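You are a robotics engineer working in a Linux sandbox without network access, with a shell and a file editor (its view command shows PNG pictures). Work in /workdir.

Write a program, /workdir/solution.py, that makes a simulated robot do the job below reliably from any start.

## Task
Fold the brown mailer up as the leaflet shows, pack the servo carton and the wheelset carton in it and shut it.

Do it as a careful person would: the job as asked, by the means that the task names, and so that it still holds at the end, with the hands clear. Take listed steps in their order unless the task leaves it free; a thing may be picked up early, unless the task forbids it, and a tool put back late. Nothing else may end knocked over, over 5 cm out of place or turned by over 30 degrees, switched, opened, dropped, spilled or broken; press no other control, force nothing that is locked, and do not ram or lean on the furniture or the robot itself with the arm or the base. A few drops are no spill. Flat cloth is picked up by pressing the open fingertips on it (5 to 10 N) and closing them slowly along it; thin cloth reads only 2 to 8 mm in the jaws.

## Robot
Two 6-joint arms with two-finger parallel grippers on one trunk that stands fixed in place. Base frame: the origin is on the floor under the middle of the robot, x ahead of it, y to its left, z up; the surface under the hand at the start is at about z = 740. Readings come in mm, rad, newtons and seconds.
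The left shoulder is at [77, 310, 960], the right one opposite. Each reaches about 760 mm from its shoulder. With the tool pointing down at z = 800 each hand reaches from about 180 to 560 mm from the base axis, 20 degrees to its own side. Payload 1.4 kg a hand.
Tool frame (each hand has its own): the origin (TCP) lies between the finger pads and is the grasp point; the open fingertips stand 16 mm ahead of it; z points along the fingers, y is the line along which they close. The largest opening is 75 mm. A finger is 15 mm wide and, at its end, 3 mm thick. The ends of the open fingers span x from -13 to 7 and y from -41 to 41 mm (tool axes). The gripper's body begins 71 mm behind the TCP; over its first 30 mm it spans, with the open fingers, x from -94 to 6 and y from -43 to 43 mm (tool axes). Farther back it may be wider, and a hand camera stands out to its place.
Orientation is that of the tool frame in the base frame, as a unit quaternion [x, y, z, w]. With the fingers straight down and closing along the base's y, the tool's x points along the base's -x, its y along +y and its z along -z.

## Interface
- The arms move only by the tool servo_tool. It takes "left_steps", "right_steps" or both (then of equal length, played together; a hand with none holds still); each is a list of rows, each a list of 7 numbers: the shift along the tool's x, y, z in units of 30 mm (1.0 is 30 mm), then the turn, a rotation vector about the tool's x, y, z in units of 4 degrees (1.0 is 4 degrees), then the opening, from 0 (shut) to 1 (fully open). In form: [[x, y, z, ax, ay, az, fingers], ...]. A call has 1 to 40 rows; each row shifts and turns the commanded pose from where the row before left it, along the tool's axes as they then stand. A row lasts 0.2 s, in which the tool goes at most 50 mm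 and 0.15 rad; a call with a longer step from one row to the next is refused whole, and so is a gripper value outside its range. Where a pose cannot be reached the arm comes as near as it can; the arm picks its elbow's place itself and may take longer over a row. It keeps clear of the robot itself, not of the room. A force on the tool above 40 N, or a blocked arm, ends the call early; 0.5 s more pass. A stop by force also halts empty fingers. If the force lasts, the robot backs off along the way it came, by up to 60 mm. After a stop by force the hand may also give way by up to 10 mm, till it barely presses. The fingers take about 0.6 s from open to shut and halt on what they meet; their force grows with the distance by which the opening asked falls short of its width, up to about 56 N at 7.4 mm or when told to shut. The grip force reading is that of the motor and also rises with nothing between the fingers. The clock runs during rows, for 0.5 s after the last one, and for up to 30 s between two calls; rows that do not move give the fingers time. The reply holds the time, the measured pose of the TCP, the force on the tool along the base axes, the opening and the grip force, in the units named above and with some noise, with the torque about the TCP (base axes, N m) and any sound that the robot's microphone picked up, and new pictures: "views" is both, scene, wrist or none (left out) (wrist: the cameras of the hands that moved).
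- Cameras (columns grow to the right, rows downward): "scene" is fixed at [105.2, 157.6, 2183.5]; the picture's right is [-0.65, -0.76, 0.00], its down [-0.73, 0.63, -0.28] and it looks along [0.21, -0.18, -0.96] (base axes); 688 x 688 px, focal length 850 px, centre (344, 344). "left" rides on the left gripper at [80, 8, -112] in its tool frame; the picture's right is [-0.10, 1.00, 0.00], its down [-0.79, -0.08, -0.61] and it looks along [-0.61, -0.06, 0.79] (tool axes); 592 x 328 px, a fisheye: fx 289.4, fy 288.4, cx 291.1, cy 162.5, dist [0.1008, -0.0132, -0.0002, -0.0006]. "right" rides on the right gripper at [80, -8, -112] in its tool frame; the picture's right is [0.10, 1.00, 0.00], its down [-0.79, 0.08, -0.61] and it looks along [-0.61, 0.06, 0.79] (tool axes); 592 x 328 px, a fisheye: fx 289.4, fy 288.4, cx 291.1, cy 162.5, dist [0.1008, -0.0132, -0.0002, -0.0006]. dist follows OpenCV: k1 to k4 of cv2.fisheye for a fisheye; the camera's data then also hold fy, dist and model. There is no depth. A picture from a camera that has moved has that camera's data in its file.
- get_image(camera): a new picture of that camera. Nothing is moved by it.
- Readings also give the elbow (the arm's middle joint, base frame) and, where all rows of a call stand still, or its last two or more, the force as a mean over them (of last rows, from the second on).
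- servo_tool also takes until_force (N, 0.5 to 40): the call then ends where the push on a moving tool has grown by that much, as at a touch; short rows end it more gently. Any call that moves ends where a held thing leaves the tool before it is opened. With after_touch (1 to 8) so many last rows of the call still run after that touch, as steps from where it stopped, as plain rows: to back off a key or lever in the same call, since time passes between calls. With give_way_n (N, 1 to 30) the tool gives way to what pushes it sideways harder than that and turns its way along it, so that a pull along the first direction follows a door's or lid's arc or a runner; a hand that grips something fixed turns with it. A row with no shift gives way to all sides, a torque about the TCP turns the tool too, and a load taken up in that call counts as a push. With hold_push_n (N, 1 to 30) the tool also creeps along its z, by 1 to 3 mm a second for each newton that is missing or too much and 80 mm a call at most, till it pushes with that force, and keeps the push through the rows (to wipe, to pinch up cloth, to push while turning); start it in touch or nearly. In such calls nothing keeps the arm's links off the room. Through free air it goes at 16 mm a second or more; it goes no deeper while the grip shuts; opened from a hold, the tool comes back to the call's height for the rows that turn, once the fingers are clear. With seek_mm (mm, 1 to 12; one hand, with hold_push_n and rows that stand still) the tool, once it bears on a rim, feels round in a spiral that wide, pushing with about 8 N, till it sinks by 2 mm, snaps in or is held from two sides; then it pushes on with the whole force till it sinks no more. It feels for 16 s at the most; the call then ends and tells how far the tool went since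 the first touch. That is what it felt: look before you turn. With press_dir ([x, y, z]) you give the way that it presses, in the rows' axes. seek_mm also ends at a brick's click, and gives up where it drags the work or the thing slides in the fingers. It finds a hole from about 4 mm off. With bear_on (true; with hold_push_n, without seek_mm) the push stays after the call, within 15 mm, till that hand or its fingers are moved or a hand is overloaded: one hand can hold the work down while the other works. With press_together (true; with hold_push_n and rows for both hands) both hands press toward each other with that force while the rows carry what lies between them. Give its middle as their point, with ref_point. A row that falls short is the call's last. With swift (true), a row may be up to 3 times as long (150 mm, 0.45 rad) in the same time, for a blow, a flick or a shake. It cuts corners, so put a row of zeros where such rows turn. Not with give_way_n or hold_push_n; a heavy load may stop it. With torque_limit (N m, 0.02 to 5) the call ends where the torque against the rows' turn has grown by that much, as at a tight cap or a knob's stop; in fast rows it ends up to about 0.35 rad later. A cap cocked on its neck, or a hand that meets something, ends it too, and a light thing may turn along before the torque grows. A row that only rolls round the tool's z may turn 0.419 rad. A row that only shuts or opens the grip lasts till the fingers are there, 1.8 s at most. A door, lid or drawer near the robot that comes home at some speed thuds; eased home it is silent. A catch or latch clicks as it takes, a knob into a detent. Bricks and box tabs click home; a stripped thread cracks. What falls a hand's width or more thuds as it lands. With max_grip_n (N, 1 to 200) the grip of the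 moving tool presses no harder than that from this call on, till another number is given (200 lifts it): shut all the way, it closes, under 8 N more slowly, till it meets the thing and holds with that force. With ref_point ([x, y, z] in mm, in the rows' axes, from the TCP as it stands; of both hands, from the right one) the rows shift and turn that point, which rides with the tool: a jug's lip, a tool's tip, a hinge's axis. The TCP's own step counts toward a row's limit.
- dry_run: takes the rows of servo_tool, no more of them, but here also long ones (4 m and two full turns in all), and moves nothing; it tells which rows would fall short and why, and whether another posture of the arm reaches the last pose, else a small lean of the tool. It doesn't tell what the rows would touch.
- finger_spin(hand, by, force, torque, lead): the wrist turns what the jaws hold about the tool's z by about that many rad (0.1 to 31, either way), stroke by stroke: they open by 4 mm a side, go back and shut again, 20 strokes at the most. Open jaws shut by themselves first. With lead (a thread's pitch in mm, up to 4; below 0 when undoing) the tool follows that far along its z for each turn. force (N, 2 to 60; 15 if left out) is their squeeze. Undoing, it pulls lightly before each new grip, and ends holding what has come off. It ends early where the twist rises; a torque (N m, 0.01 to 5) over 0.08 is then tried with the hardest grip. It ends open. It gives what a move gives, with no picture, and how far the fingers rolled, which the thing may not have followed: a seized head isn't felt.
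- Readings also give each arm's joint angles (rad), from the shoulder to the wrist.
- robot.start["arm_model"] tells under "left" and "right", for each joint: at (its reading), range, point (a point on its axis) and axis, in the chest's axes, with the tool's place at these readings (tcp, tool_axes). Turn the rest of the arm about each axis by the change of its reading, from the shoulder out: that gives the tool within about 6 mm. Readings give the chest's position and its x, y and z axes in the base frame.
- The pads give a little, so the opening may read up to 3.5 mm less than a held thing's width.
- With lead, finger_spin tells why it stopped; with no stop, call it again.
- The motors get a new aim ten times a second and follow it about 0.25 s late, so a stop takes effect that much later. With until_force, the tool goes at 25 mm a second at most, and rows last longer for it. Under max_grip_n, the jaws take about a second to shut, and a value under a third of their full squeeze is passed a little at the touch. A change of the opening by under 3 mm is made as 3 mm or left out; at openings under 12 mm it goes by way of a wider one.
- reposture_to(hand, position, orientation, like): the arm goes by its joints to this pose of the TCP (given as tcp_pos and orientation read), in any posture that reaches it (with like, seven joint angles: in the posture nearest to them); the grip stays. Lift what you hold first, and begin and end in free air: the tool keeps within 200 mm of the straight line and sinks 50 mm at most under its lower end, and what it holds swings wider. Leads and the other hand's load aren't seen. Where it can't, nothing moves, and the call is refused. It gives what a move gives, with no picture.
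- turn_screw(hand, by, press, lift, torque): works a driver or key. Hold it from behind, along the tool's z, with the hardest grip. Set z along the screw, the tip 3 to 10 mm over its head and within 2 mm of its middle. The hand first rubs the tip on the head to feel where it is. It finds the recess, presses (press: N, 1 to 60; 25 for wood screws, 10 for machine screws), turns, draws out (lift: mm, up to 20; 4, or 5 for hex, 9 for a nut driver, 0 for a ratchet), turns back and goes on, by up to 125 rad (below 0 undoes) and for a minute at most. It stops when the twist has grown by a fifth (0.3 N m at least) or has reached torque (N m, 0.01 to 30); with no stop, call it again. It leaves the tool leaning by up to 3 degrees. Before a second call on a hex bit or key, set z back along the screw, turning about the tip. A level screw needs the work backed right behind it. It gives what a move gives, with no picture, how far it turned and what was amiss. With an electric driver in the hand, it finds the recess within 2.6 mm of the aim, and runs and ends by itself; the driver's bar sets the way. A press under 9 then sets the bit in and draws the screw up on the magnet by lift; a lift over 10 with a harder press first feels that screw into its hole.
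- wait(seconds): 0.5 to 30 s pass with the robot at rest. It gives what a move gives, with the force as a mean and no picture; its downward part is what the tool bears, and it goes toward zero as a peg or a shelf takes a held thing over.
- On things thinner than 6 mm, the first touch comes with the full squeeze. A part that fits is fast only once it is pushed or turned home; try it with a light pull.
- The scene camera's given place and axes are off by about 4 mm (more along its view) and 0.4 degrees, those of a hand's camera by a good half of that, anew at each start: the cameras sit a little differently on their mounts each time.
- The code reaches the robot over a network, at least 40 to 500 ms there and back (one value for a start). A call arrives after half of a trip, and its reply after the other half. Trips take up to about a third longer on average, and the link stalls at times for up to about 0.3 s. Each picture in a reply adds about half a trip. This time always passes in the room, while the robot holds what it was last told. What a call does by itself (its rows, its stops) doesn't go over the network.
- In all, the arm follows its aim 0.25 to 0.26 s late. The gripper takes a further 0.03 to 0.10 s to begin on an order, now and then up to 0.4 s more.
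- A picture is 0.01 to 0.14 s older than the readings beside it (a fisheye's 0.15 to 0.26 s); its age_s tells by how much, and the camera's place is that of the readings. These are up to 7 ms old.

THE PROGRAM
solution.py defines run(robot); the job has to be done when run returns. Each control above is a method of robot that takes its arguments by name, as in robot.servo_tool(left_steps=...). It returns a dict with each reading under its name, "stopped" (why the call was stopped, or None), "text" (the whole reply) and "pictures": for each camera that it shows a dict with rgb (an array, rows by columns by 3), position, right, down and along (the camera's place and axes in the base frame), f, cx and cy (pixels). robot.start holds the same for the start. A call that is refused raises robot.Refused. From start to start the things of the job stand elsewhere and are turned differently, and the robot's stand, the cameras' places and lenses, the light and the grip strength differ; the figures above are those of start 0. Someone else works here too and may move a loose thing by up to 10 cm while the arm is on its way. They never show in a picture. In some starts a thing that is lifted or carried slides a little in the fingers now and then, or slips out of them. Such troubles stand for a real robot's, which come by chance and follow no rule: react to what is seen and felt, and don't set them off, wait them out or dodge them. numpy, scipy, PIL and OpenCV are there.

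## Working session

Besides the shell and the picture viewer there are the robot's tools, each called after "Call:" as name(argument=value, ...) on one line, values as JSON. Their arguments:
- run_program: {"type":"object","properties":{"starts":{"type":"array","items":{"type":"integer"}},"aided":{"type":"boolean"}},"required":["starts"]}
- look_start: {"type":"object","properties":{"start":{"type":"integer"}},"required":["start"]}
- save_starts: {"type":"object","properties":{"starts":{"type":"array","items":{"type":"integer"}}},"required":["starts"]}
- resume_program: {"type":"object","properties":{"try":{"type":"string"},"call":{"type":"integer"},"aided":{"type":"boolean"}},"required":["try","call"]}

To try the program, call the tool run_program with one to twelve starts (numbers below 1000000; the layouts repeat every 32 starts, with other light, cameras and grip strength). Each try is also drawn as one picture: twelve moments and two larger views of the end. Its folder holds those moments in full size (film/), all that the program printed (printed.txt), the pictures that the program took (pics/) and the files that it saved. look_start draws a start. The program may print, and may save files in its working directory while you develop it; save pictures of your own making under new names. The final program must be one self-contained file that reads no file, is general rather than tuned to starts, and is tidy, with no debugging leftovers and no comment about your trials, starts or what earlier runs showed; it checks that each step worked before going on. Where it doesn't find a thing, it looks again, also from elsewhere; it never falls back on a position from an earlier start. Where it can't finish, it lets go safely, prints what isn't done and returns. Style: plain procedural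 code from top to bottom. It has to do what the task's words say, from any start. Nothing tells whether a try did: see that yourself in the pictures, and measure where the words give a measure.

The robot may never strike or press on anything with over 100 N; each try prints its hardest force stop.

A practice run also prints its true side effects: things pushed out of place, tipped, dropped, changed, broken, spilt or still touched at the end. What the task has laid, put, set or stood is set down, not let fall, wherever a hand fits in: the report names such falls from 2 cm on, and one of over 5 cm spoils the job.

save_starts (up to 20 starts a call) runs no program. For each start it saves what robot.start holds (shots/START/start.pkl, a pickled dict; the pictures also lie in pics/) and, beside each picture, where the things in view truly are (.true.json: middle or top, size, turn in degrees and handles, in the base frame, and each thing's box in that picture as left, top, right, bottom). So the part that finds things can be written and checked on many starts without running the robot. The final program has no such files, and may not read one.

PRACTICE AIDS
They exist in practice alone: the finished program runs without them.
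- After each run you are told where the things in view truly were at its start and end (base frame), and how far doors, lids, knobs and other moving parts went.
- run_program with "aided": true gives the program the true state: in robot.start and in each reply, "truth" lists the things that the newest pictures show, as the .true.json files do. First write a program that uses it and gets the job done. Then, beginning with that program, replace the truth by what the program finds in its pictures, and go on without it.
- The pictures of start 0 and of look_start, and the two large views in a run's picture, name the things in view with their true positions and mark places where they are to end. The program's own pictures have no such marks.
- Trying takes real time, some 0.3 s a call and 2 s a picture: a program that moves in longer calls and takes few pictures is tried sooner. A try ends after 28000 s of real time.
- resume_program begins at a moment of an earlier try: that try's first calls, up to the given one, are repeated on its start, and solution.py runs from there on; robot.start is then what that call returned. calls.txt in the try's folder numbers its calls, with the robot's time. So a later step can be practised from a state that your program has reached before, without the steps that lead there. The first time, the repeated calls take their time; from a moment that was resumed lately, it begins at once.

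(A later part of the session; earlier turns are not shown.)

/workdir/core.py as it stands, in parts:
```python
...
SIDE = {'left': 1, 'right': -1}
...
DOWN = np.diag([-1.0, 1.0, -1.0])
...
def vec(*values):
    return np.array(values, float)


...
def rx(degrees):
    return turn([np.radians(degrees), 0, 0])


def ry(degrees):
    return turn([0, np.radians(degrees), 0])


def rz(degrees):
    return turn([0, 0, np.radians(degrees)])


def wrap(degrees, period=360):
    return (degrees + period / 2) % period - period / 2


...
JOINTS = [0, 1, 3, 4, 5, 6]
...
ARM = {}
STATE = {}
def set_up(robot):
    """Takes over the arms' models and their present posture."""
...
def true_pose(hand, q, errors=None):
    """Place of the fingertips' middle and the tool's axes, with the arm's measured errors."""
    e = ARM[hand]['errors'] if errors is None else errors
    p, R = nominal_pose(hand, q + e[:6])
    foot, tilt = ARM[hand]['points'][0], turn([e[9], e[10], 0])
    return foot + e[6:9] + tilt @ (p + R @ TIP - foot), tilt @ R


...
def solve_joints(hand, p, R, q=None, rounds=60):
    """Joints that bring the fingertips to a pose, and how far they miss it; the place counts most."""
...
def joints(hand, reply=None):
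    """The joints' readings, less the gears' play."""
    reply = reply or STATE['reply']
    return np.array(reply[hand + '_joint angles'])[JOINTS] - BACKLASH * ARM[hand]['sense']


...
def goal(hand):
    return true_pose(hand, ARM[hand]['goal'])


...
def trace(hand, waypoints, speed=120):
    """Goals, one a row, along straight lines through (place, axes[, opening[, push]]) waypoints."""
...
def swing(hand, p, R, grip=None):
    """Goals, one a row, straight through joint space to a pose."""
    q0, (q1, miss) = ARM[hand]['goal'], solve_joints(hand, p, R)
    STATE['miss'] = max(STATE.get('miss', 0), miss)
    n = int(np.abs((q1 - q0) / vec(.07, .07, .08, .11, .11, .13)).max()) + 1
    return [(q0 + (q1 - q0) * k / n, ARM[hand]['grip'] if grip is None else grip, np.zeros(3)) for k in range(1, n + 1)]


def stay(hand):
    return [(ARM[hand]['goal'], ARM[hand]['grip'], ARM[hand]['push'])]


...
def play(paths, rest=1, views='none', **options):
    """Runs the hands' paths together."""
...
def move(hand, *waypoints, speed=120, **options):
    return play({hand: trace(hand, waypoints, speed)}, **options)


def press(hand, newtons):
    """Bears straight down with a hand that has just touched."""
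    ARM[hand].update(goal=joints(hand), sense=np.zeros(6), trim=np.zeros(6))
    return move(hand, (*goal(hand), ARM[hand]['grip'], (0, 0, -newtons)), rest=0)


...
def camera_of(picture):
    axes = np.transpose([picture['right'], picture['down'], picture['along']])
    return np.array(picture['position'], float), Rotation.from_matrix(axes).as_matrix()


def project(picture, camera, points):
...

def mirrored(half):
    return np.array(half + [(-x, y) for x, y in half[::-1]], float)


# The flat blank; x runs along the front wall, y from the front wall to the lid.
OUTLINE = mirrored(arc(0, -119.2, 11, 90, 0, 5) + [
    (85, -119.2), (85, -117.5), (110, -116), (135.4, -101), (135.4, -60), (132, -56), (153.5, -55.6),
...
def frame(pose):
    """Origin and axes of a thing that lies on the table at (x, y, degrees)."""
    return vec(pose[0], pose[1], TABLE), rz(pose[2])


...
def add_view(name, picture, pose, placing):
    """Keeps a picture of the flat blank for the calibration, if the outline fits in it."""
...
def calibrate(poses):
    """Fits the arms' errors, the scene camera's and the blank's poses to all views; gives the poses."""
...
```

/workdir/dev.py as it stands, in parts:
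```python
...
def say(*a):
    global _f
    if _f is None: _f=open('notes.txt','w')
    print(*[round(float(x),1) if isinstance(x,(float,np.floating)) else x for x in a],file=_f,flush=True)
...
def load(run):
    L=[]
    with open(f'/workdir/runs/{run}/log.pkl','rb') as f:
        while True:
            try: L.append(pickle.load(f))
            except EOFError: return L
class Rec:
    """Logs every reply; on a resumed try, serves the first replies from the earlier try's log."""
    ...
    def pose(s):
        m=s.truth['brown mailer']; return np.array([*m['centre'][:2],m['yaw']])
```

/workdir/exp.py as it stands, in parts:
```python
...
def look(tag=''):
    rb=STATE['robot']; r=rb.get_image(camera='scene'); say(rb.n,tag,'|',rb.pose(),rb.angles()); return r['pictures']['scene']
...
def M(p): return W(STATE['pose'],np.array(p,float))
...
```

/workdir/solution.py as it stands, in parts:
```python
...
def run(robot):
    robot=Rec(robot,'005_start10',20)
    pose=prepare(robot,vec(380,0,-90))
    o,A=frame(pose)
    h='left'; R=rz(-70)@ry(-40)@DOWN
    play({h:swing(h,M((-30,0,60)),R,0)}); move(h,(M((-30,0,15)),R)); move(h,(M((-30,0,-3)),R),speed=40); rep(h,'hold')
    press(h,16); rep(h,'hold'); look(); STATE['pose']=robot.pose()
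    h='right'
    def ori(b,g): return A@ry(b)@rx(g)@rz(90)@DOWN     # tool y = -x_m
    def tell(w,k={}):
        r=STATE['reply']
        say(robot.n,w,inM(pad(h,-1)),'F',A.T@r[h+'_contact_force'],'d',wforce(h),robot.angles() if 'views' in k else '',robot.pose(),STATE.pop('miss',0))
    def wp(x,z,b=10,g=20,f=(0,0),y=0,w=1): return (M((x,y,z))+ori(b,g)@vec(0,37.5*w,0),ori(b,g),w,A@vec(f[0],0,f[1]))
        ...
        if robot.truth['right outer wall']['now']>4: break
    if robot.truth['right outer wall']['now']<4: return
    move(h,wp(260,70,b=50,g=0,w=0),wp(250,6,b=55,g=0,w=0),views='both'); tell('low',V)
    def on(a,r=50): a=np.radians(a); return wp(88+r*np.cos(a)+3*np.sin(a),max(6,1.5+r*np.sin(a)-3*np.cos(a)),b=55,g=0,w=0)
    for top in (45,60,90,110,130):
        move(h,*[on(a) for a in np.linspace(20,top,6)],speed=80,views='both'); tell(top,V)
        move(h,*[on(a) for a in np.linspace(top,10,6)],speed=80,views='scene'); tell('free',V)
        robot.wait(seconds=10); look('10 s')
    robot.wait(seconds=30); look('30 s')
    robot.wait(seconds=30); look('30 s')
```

View /workdir/v/a.png

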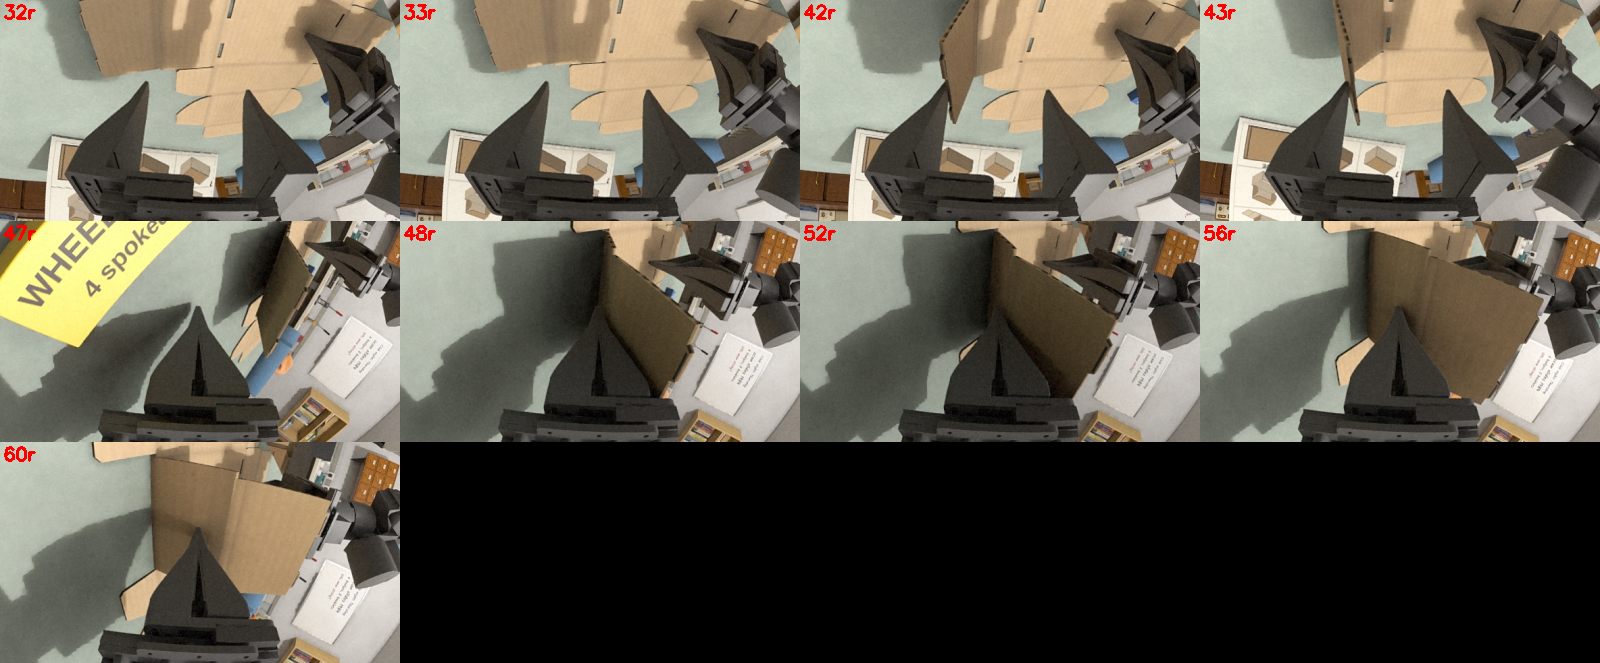

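```bash
cd /workdir && python3 - <<'EOF'
s=open('solution.py').read()
s=s.replace("Rec(robot,'005_start10',20)","Rec(robot,'011_start10',67)")
i=s.index("    robot.wait(seconds=30); look('30 s')")
s=s[:i]+'''    for top,hold in ((130,0),(130,0),(130,10),(130,30)):
        move(h,*[on(a) for a in np.linspace(50,top,6)],speed=120,views='scene'); tell(top,V)
        if hold: robot.wait(seconds=hold); look('held')
        move(h,*[on(a) for a in np.linspace(top,40,6)],speed=120,views='scene'); tell('free',V)
    robot.wait(seconds=30); look('30 s')
    l='left'; R=rz(-70)@ry(-40)@DOWN
    move(l,(M((-30,0,40)),R),(M((-80,10,30)),R),(M((-80,10,10)),R)); move(l,(M((-80,10,-3)),R),speed=40); press(l,16); look()
    STATE['pose']=robot.pose()
    for top,hold in ((150,0),(170,0),(185,0),(185,10)):
        move(h,*[wp(88+50*np.cos(a),max(3+50*np.sin(a),3),b=55-max(np.degrees(a)-100,0)*.6,g=0,w=0,f=(-2*np.sin(a),3*min(np.cos(a),0))) for a in np.radians(np.linspace(60,top,8))],speed=120,views='both'); tell(top,V)
        if hold: robot.wait(seconds=hold); look('held')
        move(h,*[wp(88+50*np.cos(a),max(3+50*np.sin(a),3),b=55-max(np.degrees(a)-100,0)*.6,g=0,w=0) for a in np.radians(np.linspace(top,55,8))],speed=120,views='scene'); tell('free',V)
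    robot.wait(seconds=30); look('30 s')
'''
open('solution.py','w').write(s)
EOF
```

```text
(no output)
```

Call:
resume_program(try="011_start10", call=67, aided=true)

```text
start 10: the program ran to its end; ended at 415 s after 30 calls; force stops 0; side effects: swap box is still touched; picture: runs/012_start10/film.png
truly, at the start (base frame, mm): brown mailer middle [396.0, -86.0, 741.0], turned -64.0 degrees; servo carton middle [446.0, 223.0, 750.0], turned -5.0 degrees; brown mailer inside top [399.0, -84.0, 743.0], turned -64.0 degrees; wheelset carton middle [441.0, -359.0, 749.0], turned 142.0 degrees; brown mailer left wall top middle [327.0, 55.0, 741.0], turned to 0.0 degrees (shut 90.0, open 0.0); brown mailer left inner wall middle [311.0, 87.0, 741.0], turned to 0.0 degrees (shut 90.0, open 0.0); brown mailer left front ear middle [271.0, -25.0, 741.0], turned to -0.0 degrees (shut 90.0, open 0.0); brown mailer left outer wall middle [342.0, 23.0, 741.0], turned to -0.0 degrees (shut 90.0, open 0.0); brown mailer right front ear middle [367.0, -221.0, 741.0], turned to -0.0 degrees (shut 90.0, open 0.0); brown mailer left back ear middle [424.0, 49.0, 741.0], turned to 0.0 degrees (shut 90.0, open 0.0); brown mailer front wall middle [318.0, -124.0, 741.0], turned to 0.0 degrees (shut 90.0, open 0.0); brown mailer right outer wall middle [449.0, -195.0, 741.0], turned to -0.0 degrees (shut 90.0, open 0.0); brown mailer right wall top middle [464.0, -227.0, 741.0], turned to 0.0 degrees (shut 90.0, open 0.0); brown mailer right inner wall middle [480.0, -258.0, 741.0], turned to 0.0 degrees (shut 90.0, open 0.0); brown mailer back wall middle [473.0, -48.0, 741.0], turned to -0.0 degrees (shut 90.0, open 0.0); brown mailer left lid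 wing middle [505.0, 80.0, 741.0], turned to 0.0 degrees (shut 90.0, open 0.0)
truly, at the end (base frame, mm): brown mailer middle [396.0, -35.0, 741.0], turned -69.0 degrees; servo carton middle [446.0, 223.0, 750.0], turned -5.0 degrees; brown mailer inside top [400.0, -33.0, 743.0], turned -69.0 degrees; wheelset carton middle [441.0, -359.0, 749.0], turned 142.0 degrees; brown mailer right wall top middle [430.0, -122.0, 810.0], turned to 19.7 degrees (shut 90.0, open 0.0); brown mailer left outer wall middle [353.0, 78.0, 742.0], turned to 0.0 degrees (shut 90.0, open 0.0); brown mailer right outer wall middle [429.0, -120.0, 774.0], turned to 84.5 degrees (shut 90.0, open 0.0); brown mailer right inner wall middle [427.0, -113.0, 844.0], turned to 0.9 degrees (shut 90.0, open 0.0); brown mailer left wall top middle [340.0, 112.0, 742.0], turned to -0.0 degrees (shut 90.0, open 0.0); brown mailer left back ear middle [436.0, 98.0, 742.0], turned to 0.0 degrees (shut 90.0, open 0.0); brown mailer right back ear middle [515.0, -105.0, 742.0], turned to 0.0 degrees (shut 90.0, open 0.0); brown mailer left front ear middle [278.0, 36.0, 742.0], turned to 0.0 degrees (shut 90.0, open 0.0); brown mailer right front ear middle [356.0, -167.0, 742.0], turned to 0.0 degrees (shut 90.0, open 0.0); brown mailer back wall middle [477.0, -3.0, 741.0], turned to 0.0 degrees (shut 90.0, open 0.0); brown mailer left inner wall middle [327.0, 144.0, 742.0], turned to -0.0 degrees (shut 90.0, open 0.0); brown mailer front wall middle [316.0, -66.0, 742.0], turned to 0.0 degrees (shut 90.0, open 0.0)
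truly, parts that move: brown mailer left wall top turns from 90 (shut) to 0 (open) degrees: 0 at the start, 0 to 0 on the way, -0 at the end; brown mailer left inner wall turns from 90 (shut) to 0 (open) degrees: 0 at the start, 0 to 0 on the way, -0 at the end; brown mailer left front ear turns from 90 (shut) to 0 (open) degrees: -0 at the start, -0 to -0 on the way, 0 at the end; brown mailer left outer wall turns from 90 (shut) to 0 (open) degrees: -0 at the start, -0 to -0 on the way, 0 at the end; brown mailer right front ear turns from 90 (shut) to 0 (open) degrees: -0 at the start, -0 to -0 on the way, 0 at the end; brown mailer left back ear turns from 90 (shut) to 0 (open) degrees: 0 at the start, 0 to 0 on the way, 0 at the end; brown mailer front wall turns from 90 (shut) to 0 (open) degrees: 0 at the start, 0 to 0 on the way, 0 at the end; brown mailer right outer wall turns from 90 (shut) to 0 (open) degrees: -0 at the start, -0 to 142.1 on the way, 84.5 at the end
```

```bash
cd /workdir && cat runs/012_start10/notes.txt | cut -c1-220 | tail -n +49; python3 sheet.py 012_start10 85 120 r 4
```

```text
65 free [138.5   1.5   7.2] F [-5.5 -9.5  3.2] d [-3.9 11.5  4.7  1.7 13.  -2.8] RIW=1.2 ROW=63.2 RWT=20.2 [399. -38. -68.] 0.0
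67 10 s | [399. -38. -68.] RIW=1.2 ROW=63.2 RWT=20.2
68 130 [61.8 -7.3 35.8] F [ 4.6  7.5 -2.6] d [ 12.8 -33.2   8.7 -28.5 -25.1  16.1] RIW=1.2 ROW=126.4 RWT=20.2 [399. -38. -68.] 0.0
69 free [131.4   1.1  31.7] F [-5.2 -9.1  2.4] d [ 2.3 12.7  2.4  0.8 13.  -2.9] RIW=1.2 ROW=67.2 RWT=20.1 [399. -38. -68.] 0.0
70 130 [62.1 -5.2 35.8] F [ 4.8  7.4 -2.4] d [ 12.8 -45.2  31.7 -42.5 -23.1  21.1] RIW=1.1 ROW=125.9 RWT=20.1 [399. -38. -68.] 0.0
71 free [131.4   0.2  31.5] F [-5.1 -9.5  1.6] d [  2.3  26.7 -23.6  19.8  10.   -9.9] RIW=1.1 ROW=69.7 RWT=20.0 [399. -38. -68.] 0.0
72 130 [61.1 -7.5 36.4] F [ 3.7  6.8 -1.3] d [ 11.8 -31.2   5.7 -27.5 -23.1  14.1] RIW=1.1 ROW=127.6 RWT=19.9 [399. -38. -68.] 0.0
74 held | [399. -38. -68.] RIW=1.1 ROW=127.8 RWT=19.9
75 free [130.3  -0.   28.8] F [-5.9 -9.7  1.9] d [  0.3  20.7 -23.6  23.8  12.   -5.9] RIW=1.1 ROW=75.0 RWT=19.9 [399. -38. -68.] 0.0
76 130 [61.8 -7.5 36.1] F [ 4.1  6.9 -1.6] d [ 11.8 -38.2  19.7 -41.5 -28.1  20.1] RIW=1.1 ROW=126.1 RWT=19.9 [399. -38. -68.] 0.0
78 held | [399. -38. -68.] RIW=1.0 ROW=126.1 RWT=19.9
79 free [129.    0.1  31.8] F [-4.7 -9.3  3.1] d [ -2.7  31.7 -32.6  25.8  12.   -9.9] RIW=1.0 ROW=75.0 RWT=19.9 [399. -38. -68.] 0.0
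81 30 s | [399. -38. -68.] RIW=1.0 ROW=75.0 RWT=19.9
85  | [396. -35. -69.] RIW=1.0 ROW=74.1 RWT=19.9
86 150 [48.  -7.3 31.9] F [2.9 6.1 3.8] d [ 21.6   6.8   1.9 -42.   22.8  15. ] RIW=1.0 ROW=140.6 RWT=19.8 [396. -35. -69.] 0.0
87 free [119.4  -0.6  41.9] F [-4.7 -8.5  2.7] d [ -2.6  18.7 -10.8  11.5  -3.7  -7.4] RIW=1.0 ROW=79.7 RWT=19.8 [396. -35. -69.] 0.0
88 170 [44.  -8.9 33.2] F [ 3.1 -5.9 15.3] d [  25.5   74.7    1.2 -105.5   37.8   20.3] RIW=1.0 ROW=141.9 RWT=19.8 [396. -35. -69.] 0.0
89 free [119.7  -1.7  42.6] F [-4.9 -9.1  1.4] d [  0.4  27.7 -28.8  20.5   0.3  -9.4] RIW=1.0 ROW=82.4 RWT=19.8 [396. -35. -69.] 0.0
90 185 [44.4 -6.5 32.6] F [ 3.  -2.2 19.3] d [  15.5   88.4   15.5 -104.1   18.5   19.7] RIW=1.0 ROW=142.1 RWT=19.8 [396. -35. -69.] 0.0
91 free [119.4  -1.8  42.1] F [-4.3 -9.1  1.7] d [  0.4  30.6 -36.7  28.4   1.3 -14.4] RIW=1.0 ROW=83.7 RWT=19.7 [396. -35. -69.] 0.0
92 185 [45.6 -7.  32.1] F [ 3.9 -6.  15.7] d [  15.5   88.4   13.5 -104.1   12.5   19.7] RIW=1.0 ROW=141.9 RWT=19.7 [396. -35. -69.] 0.0
94 held | [396. -35. -69.] RIW=1.0 ROW=141.8 RWT=19.7
95 free [118.6  -0.9  41.2] F [-3.5 -8.5  1.6] d [ -2.6  25.6 -28.7  27.4   0.3 -13.4] RIW=1.0 ROW=84.5 RWT=19.7 [396. -35. -69.] 0.0
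97 30 s | [396. -35. -69.] RIW=0.9 ROW=84.5 RWT=19.7
```

View /workdir/v/a.png

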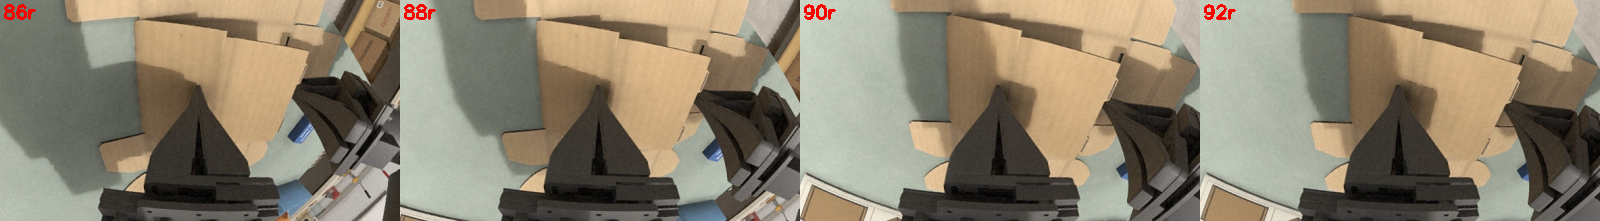

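```bash
cd /workdir && cat > top.py <<'EOF'
import pickle,sys,cv2,numpy as np,core
T=[]
for s in range(32):
    st=pickle.load(open(f'shots/{s}/start.pkl','rb')); p=st['pictures']['scene']
    X,Y=np.meshgrid(np.arange(900,50,-5.),np.arange(680,-680,-5.),indexing='ij')
    uv=core.project(p,core.camera_of(p),np.dstack([X,Y,X*0+740])).astype('f4')
    im=cv2.remap(p['rgb'],uv[...,0],uv[...,1],cv2.INTER_LINEAR)[...,::-1].copy()
    for x in (200,400,600): cv2.line(im,(0,(900-x)//5),(272,(900-x)//5),(255,0,0),1) if x==400 else cv2.line(im,(130,(900-x)//5),(142,(900-x)//5),(0,0,255),1)
    for y in (-400,0,400): cv2.line(im,((680-y)//5,94),((680-y)//5,106),(0,0,255),1)
    cv2.putText(im,str(s),(2,14),0,.5,(0,0,255),2); T.append(im)
T+=[T[0]*0]*4
cv2.imwrite('v/a.png',np.vstack([np.hstack(T[i:i+6]) for i in range(0,36,6)]))
EOF
python3 top.py
```

```text
(no output)
```

View /workdir/v/a.png

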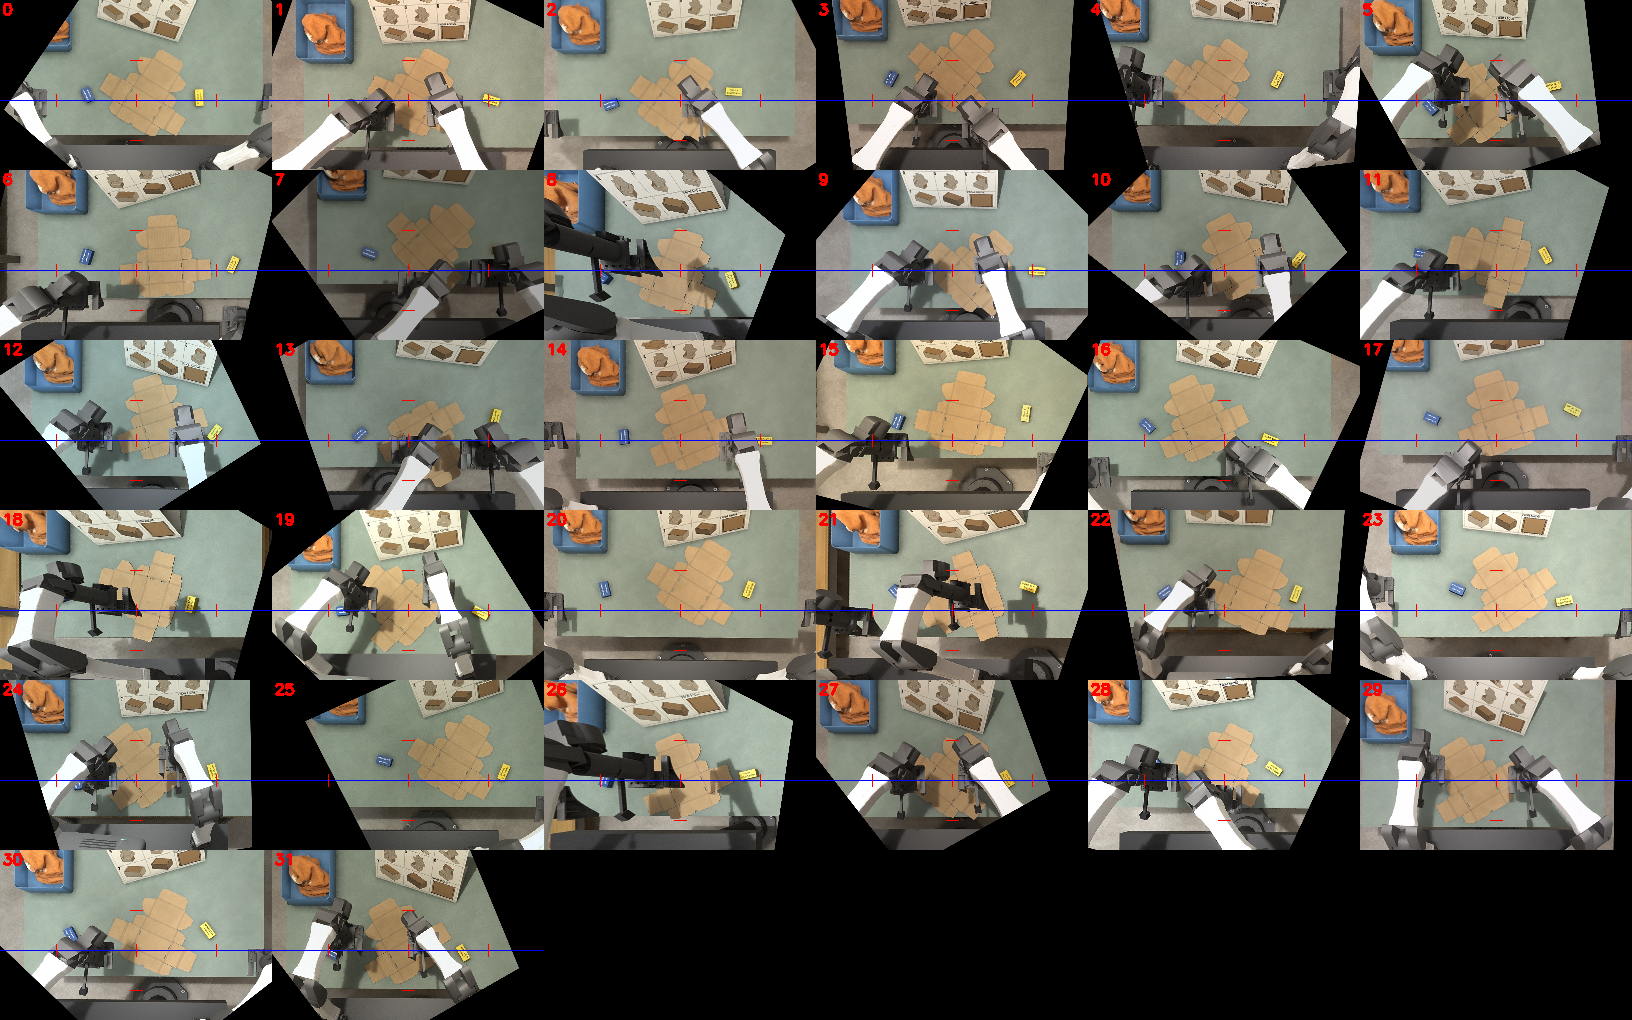

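```bash
cd /workdir && cp core.py core_v1.py && python3 - <<'EOF'
s=open('core.py').read()
s=s.replace('''def mirrored(half):
    return np.array(half + [(-x, y) for x, y in half[::-1]], float)


# The flat blank; x runs along the front wall, y from the front wall to the lid.''','''def mirrored(half):
    """Outline (along, across) from its right half, given as (across, along)."""
    return np.array([(u, -v) for v, u in half] + [(u, v) for v, u in half[::-1]], float)


# The mailer's frame: x from the middle of its base to the lid, y to the left.''')
open('core.py','w').write(s)
s=open('dev.py').read()
s=s.replace("m['yaw']])","(m['yaw']+270)%360-180])")
open('dev.py','w').write(s)
EOF
cat > steps.py <<'EOF'
from core import *
from dev import say

CARD = 3.0


def at(hand, ahead, out, up):
    """A place in the mailer's frame; out runs to the hand's own side."""
    origin, axes = frame(STATE['pose'])
    return origin + axes @ vec(ahead, SIDE[hand] * out, up)


def attitude(hand, tilt, lean, twist):
    """Tool axes: leant to the camera's side, tilted outward, and twisted so that the camera swings outward."""
    s = SIDE[hand]
    return rz(STATE['pose'][2] - s * twist) @ rx(-s * tilt) @ ry(-lean) @ DOWN


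def way(hand, place, angles, grip=0.0, finger=0, push=(0, 0, 0)):
    """A waypoint for the outer (1) or inner (-1) fingertip, or for their middle (0)."""
    R = attitude(hand, *angles)
    p = at(hand, *place) - R[:, 1] * SIDE[hand] * finger * 37.5 * grip
    return p, R, grip, at(hand, *push) - at(hand, 0, 0, 0)


def where(hand, finger=0):
    """A fingertip's place as (ahead, out, up)."""
    origin, axes = frame(STATE['pose'])
    p, R = true_pose(hand, joints(hand))
    p = p + R[:, 1] * SIDE[hand] * finger * STATE['reply'][hand + '_width'] / 2
    return axes.T @ (p - origin) * vec(1, SIDE[hand], 1)


def park(*hands):
    play({hand: swing(hand, vec(280, 430 * SIDE[hand], 930), DOWN, 1) for hand in hands})


def unload(hand):
    """Takes the weight off a fingertip that has just touched down."""
    arm, q = ARM[hand], joints(hand)
    p, R = true_pose(hand, q)
    rise = solve_joints(hand, p + [0, 0, 1], R, q)[0] - q
    arm.update(goal=q, sense=.7 * np.clip(rise / .001, -1, 1), trim=np.zeros(6), push=np.zeros(3))
    play({hand: stay(hand)}, rest=0)
EOF
cat > mock.py <<'EOF'
import pickle,numpy as np,core,dev
from core import *
class Mock:
    """Kinematic stand-in: the joints are where the goals are."""
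    class Refused(Exception): pass
    def __init__(s,start=10,pose=(385,0,0)):
        s.start=pickle.load(open(f'/workdir/shots/{start}/start.pkl','rb')); s.n=0; s.p=np.array(pose,float); s.t=0; s.truth={}
    def reply(s):
        r=dict(s.start); s.n+=1; r['stopped']=None; r['t']=s.t
        for h in SIDE:
            q=np.zeros(7); q[JOINTS]=ARM[h]['goal']; r[h+'_joint angles']=q; r[h+'_width']=75*ARM[h]['grip']
        return r
    def servo_tool(s,**k): s.t+=.2*max(len(v) for n,v in k.items() if 'steps' in n)+.8; return s.reply()
    def wait(s,**k): s.t+=k['seconds']; return s.reply()
    def get_image(s,**k): return s.reply()
    def angles(s): return ''
    def pose(s): return s.p
EOF
cat > ik1.py <<'EOF'
from mock import *
from steps import *
set_up(Mock()); print(np.degrees(ARM['right']['limits']).T)
for X in (375,405):
  STATE['pose']=vec(X,0,0); print('X0',X)
  h='right'
  for place,ang,g,f in [((178,140,0),(10,25,0),1,1),((178,140,0),(10,35,0),1,1),((178,140,0),(60,0,0),1,1),((178,140,0),(60,0,-20),1,1),((178,110,20),(70,0,-15),1,1),((160,70,60),(75,0,0),1,1),((110,70,70),(75,0,0),0,0),((84,70,46),(72,0,8),0,0),((54,70,55),(65,0,15),0,0),((14,60,35),(40,0,30),0,0),
     ((-45,60,3),(55,0,-45),0,0),((-45,60,3),(55,10,-30),0,0),((-125,50,0),(-10,35,90),1,-1),((-110,50,10),(-30,30,90),0,0),((-110,50,10),(-45,20,80),0,0),((20,45,3),(-8,35,90),0,0),((70,125,25),(38,30,0),0,0),((0,232,0),(10,25,0),1,1)]:
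    p,R,*_=way(h,place,ang,g,f); q,m=solve_joints(h,p,R); print(place,ang,np.degrees(q).round(),round(m,1))
EOF
python3 ik1.py
```

```text
[[-148.  -88.    2.  -88.    2. -118.]
 [ 173.  118.  175.   88.  178.  118.]]
X0 375
(178, 140, 0) (10, 25, 0) [20. 53. 80. 20. 90. 22.] 0.0
(178, 140, 0) (10, 35, 0) [21. 48. 95.  1. 94. 23.] 0.0
(178, 140, 0) (60, 0, 0) [ 2. 86. 27. 63. 30.  4.] 0.0
(178, 140, 0) (60, 0, -20) [ 2. 62. 82.  4. 36. 38.] 0.0
(178, 110, 20) (70, 0, -15) [ 3. 63. 81. -5. 27. 43.] 0.0
(160, 70, 60) (75, 0, 0) [ 7. 68. 61. 26. 17. 25.] 0.0
(110, 70, 70) (75, 0, 0) [ 7. 61. 83. 13. 16. 24.] 0.0
(84, 70, 46) (72, 0, 8) [ 8. 68. 71. 42. 18. -0.] 0.0
(54, 70, 55) (65, 0, 15) [ 10.  64.  70.  56.  25. -11.] 0.0
(14, 60, 35) (40, 0, 30) [ 21.  57.  74.  57.  51. -12.] 0.0
(-45, 60, 3) (55, 0, -45) [ 28.  48. 158. -80.  76.  80.] 0.0
(-45, 60, 3) (55, 10, -30) [ 26.  46. 157. -77.  73.  71.] 0.0
(-125, 50, 0) (-10, 35, 90) [ 43.  21. 146. -18.  71. -45.] 0.0
(-110, 50, 10) (-30, 30, 90) [ 60.  21. 158. -40.  97. -41.] 0.0
(-110, 50, 10) (-45, 20, 80) [ 74.  31. 147. -29. 129. -26.] 0.0
(20, 45, 3) (-8, 35, 90) [ 31.  35. 120.  -0.  64. -56.] 0.0
(70, 125, 25) (38, 30, 0) [ 11.  33. 131. -25.  65.  31.] 0.0
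(0, 232, 0) (10, 25, 0) [ 15.  22. 139.  -8.  87.  18.] 0.0
X0 405
(178, 140, 0) (10, 25, 0) [19. 60. 67. 26. 89. 21.] 0.0
(178, 140, 0) (10, 35, 0) [20. 53. 85.  6. 94. 22.] 0.0
(178, 140, 0) (60, 0, 0) [ 2. 96.  7. 70. 30.  7.] 17.8
(178, 140, 0) (60, 0, -20) [ 2. 68. 69. 11. 36. 38.] 0.0
(178, 110, 20) (70, 0, -15) [ 3. 69. 68.  3. 27. 43.] 0.0
(160, 70, 60) (75, 0, 0) [ 7. 79. 39. 39. 16. 24.] 0.0
(110, 70, 70) (75, 0, 0) [ 6. 67. 70. 21. 16. 23.] 0.0
(84, 70, 46) (72, 0, 8) [ 7. 76. 54. 52. 18. -2.] 0.0
(54, 70, 55) (65, 0, 15) [ 10.  73.  53.  66.  26. -13.] 0.0
(14, 60, 35) (40, 0, 30) [ 19.  64.  60.  65.  51. -14.] 0.0
(-45, 60, 3) (55, 0, -45) [ 25.  46. 153. -72.  73.  78.] 0.0
(-45, 60, 3) (55, 10, -30) [ 23.  45. 151. -69.  70.  69.] 0.0
(-125, 50, 0) (-10, 35, 90) [ 39.  24. 140. -14.  69. -49.] 0.0
(-110, 50, 10) (-30, 30, 90) [ 54.  23. 154. -38.  93. -46.] 0.0
(-110, 50, 10) (-45, 20, 80) [ 68.  32. 146. -33. 125. -32.] 0.0
(20, 45, 3) (-8, 35, 90) [ 29.  39. 112.   5.  63. -58.] 0.0
(70, 125, 25) (38, 30, 0) [ 10.  37. 123. -20.  64.  30.] 0.0
(0, 232, 0) (10, 25, 0) [ 13.  26. 132.  -4.  87.  16.] 0.0
```

```bash
cd /workdir && cat >> steps.py <<'EOF'


def note(tag, hand=None, finger=0):
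    rb = STATE['robot']
    miss = STATE.pop('miss', 0)
    more = ()
    if hand:
        F = frame(STATE['pose'])[1].T @ STATE['reply'][hand + '_contact_force'] * vec(1, SIDE[hand], 1)
        more = hand[0], where(hand, finger), 'F', F
    if STATE['reply'].get('pictures') and hasattr(rb, 'fresh'):
        more += (rb.pose(), rb.angles())
    say(rb.n, round(STATE['reply']['t']), tag, *more, *(('MISS', miss) if miss > .5 else ()))


def look(tag=''):
    rb = STATE['robot']
    STATE['reply'] = rb.get_image(camera='scene')
    STATE['pose'] = rb.pose()
    note(tag)
    return STATE['reply']['pictures']['scene']


def survey():
    """Pictures of the flat blank from several postures of each arm give the arms' true geometry."""
    pose = STATE['pose']
    add_view('scene', STATE['reply']['pictures']['scene'], pose, 0)
    for hand, s in SIDE.items():
        for yaw, head, tilt, d in ((-40, 0, 0, 260), (-130, -40, 25, 230), (-20, -130, 35, 220), (60, -40, 30, 230), (-70, 30, 35, 240)):
            R = rz(head * s) @ ry(-tilt) @ rz((yaw - head) * s) @ DOWN
            p = vec(min(pose[0] + 20, 430), pose[1] + 20 * s, TABLE + d - 130) + R @ vec(-30, 0, 0)
            play({hand: swing(hand, p, R)}, rest=2, views='wrist')
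            note(add_view(hand, STATE['reply']['pictures'][hand], pose, 0))
        park(hand)
    STATE['pose'] = calibrate([pose])[0]
    say('cal', STATE['pose'], [round(float(v['misfit']), 1) for v in STATE['views']])


def drag(target):
    """Slides the flat blank toward a pose under a fingertip of each hand."""
    start = STATE['pose']
    angle = np.clip(wrap(target[2] - start[2]), -50, 50)
    plans = {}
    for hand, s in SIDE.items():
        R = rz(-50 * s) @ ry(-30) @ DOWN
        plans[hand] = R, [vec(*(start + (target - start) * k)[:2], TABLE + 1) + rz(angle * (k - .5)) @ vec(-10, 85 * s, 0)
                          for k in np.linspace(0, 1, 6)]
    if min(tip(hand)[2] for hand in SIDE) > TABLE + 100:
        play({hand: swing(hand, way[0] + [0, 0, 60], R, 0) for hand, (R, way) in plans.items()})
    play({hand: trace(hand, [(way[0] + [0, 0, 20], R)]) for hand, (R, way) in plans.items()}, rest=0)
    play({hand: trace(hand, [(way[0], R, 0, (0, 0, -5))], 60) for hand, (R, way) in plans.items()})
    for hand in SIDE: note('down', hand)
    paths = {}
    speed = max(np.linalg.norm(np.diff(way, axis=0), axis=1).sum() for _, way in plans.values()) / 5
    for hand, (R, way) in plans.items():
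        paths[hand] = []
        for a, b in zip(way, way[1:]):
            n = int(speed / 12) + 1
            pull = 2 * (b - a) / (np.linalg.norm(b - a) + 1) + [0, 0, -5]
            paths[hand] += [(solve_joints(hand, a + (b - a) * k / n, R, ARM[hand]['goal'])[0], 0, pull) for k in range(1, n + 1)]
    play(paths)
    for hand in SIDE: note('there', hand)
    play({hand: trace(hand, [(way[-1], R), (way[-1] + [0, 0, 40], R)]) for hand, (R, way) in plans.items()})


def hold(hand, ahead, out, angles, newtons=14, high=60):
    """Pins the base to the table with the shut fingertips."""
    move(hand, way(hand, (ahead, out, 18), angles))
    move(hand, way(hand, (ahead, out, CARD), angles), speed=50, rest=0)
    note('touch', hand)
    move(hand, way(hand, (ahead, out, CARD), angles, push=(0, 0, -newtons)), speed=80)
    note('hold', hand)


def peel(hand, edge, inward, length, angles, finger, top, stiffness, preload=5):
    """Lifts a flap off the table by the friction of one pad on its free edge."""
    edge, inward, up = vec(*edge, 0), vec(*inward, 0), vec(0, 0, 1)
    move(hand, way(hand, edge - 9 * inward + 12 * up, angles, 1, finger))
    move(hand, way(hand, edge - 9 * inward - 7 * up, angles, 1, finger), speed=30)
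    note('land', hand, finger)
    unload(hand)
    edge[2] = where(hand, finger)[2]
    move(hand, way(hand, edge + 3 * inward, angles, 1, finger, preload * inward - up), speed=40)
    note('edge', hand, finger)
    points = []
    for a in np.radians(np.linspace(0, top, int(top / 4) + 1)[1:]):
        radial, across = up * np.sin(a) - inward * np.cos(a), up * np.cos(a) + inward * np.sin(a)
        push = across * (.5 + stiffness * a) - preload * radial
        points.append(way(hand, edge + length * inward + (length - 3) * radial, angles, 1, finger, push))
    move(hand, *points, speed=25, views='both')
    note('peeled', hand, finger)
    return edge + length * inward + length * radial, radial
EOF
cat > solution.py <<'EOF'
import sys; sys.path.insert(0,'/workdir')
from steps import *
from dev import Rec
def begin(robot,X=385):
    set_up(robot); park('left','right'); look('start'); survey()
    target=vec(X,0,0)
    for k in range(7):
        off=target-STATE['pose']; off[2]=wrap(off[2])
        if np.abs(off[:2]).max()<10 and abs(off[2])<4: break
        drag(target); look('dragged')
    play({h:trace(h,[(goal(h)[0]+[0,60*SIDE[h],70],goal(h)[1])]) for h in SIDE})
def back_wall(h):
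    g=OTHER[h]; H=(55,5,-35)
    play({g:swing(g,*way(g,(-42,60,70),H)[:3]),h:swing(h,*way(h,(180,150,70),(10,30,0),1,1)[:3])})
    hold(g,-42,60,H); look('held')
    end,radial=peel(h,(182,133.6),(0,-1),56.6,(10,30,0),1,30,1)
    move(h,way(h,end+15*radial,(10,30,0),1,1),views='both'); note('let go',h,1)
    move(h,way(h,(180,165,30),(45,10,-10),1,1),way(h,(180,150,10),(62,0,-15),1,1))
    move(h,way(h,(180,148,-5),(62,0,-15),1,1),speed=30); note('land',h,1); unload(h); z=where(h,1)[2]
    move(h,way(h,(180,115,z),(62,0,-15),1,1,(0,-2,0)),speed=40,views='both'); note('under',h,1)
    move(h,way(h,(178,105,25),(68,0,-15),1,1),way(h,(170,70,45),(75,0,-8),1,1),speed=50,views='both'); note('lifted',h,1)
def run(robot):
    robot=Rec(robot) if hasattr(robot,'dry_run') else robot
    begin(robot)
    back_wall('right')
EOF
cat > off.py <<'EOF'
import os,sys,mock,solution,dev
os.makedirs('/tmp/off',exist_ok=True); os.chdir('/tmp/off')
import steps
m=mock.Mock(10,(float(sys.argv[1]) if len(sys.argv)>1 else 385,0,0))
steps.survey=solution.survey=lambda:None
solution.run(m)
print(''.join(l for l in open('notes.txt') if 'MISS' in l or len(sys.argv)>2)); print('t',m.t)
EOF
python3 off.py 385 v; python3 off.py 500
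```

```text
2 5 start
6 15 touch l [-41.2  60.8   3. ] F [ 0.1  0.8 -0.4]
7 17 hold l [-41.2  60.8   3. ] F [ 0.1  0.8 -0.4]
8 17 held
10 20 land r [182.3 143.8  -6.6] F [ 0.4  0.5 -0.6]
12 23 edge r [182.8 131.6  -6.3] F [ 0.4  0.5 -0.6]
13 25 peeled r [182.5 124.6  19.5] F [ 0.4  0.5 -0.6]
14 27 let go r [181.7 137.8  28.5] F [ 0.4  0.5 -0.6]
16 31 land r [180.4 149.3  -4.6] F [ 0.4  0.5 -0.6]
18 34 under r [180.  116.2  -5.4] F [ 0.4  0.5 -0.6]
19 37 lifted r [170.8  71.3  45.3] F [ 0.4  0.5 -0.6]

t 37.00000000000001
42 76 touch l [-42.4  59.1   3.1] F [ 0.1  0.8 -0.4] MISS 18.3
46 82 land r [168.9 147.8  -7.1] F [ 0.4  0.5 -0.6] MISS 15.8
48 84 edge r [167.  136.7  -7.5] F [ 0.4  0.5 -0.6] MISS 17.8
49 87 peeled r [164.9 130.4  17.2] F [ 0.4  0.5 -0.6] MISS 20.3
50 89 let go r [166.3 142.1  26.1] F [ 0.4  0.5 -0.6] MISS 17.7
52 94 land r [142.8 148.5  -1.2] F [ 0.4  0.5 -0.6] MISS 39.5
54 98 under r [144.6 117.8   1.2] F [ 0.4  0.5 -0.6] MISS 37.6
55 100 lifted r [137.8  73.9  48.2] F [ 0.4  0.5 -0.6] MISS 35.0

t 100.39999999999998
```

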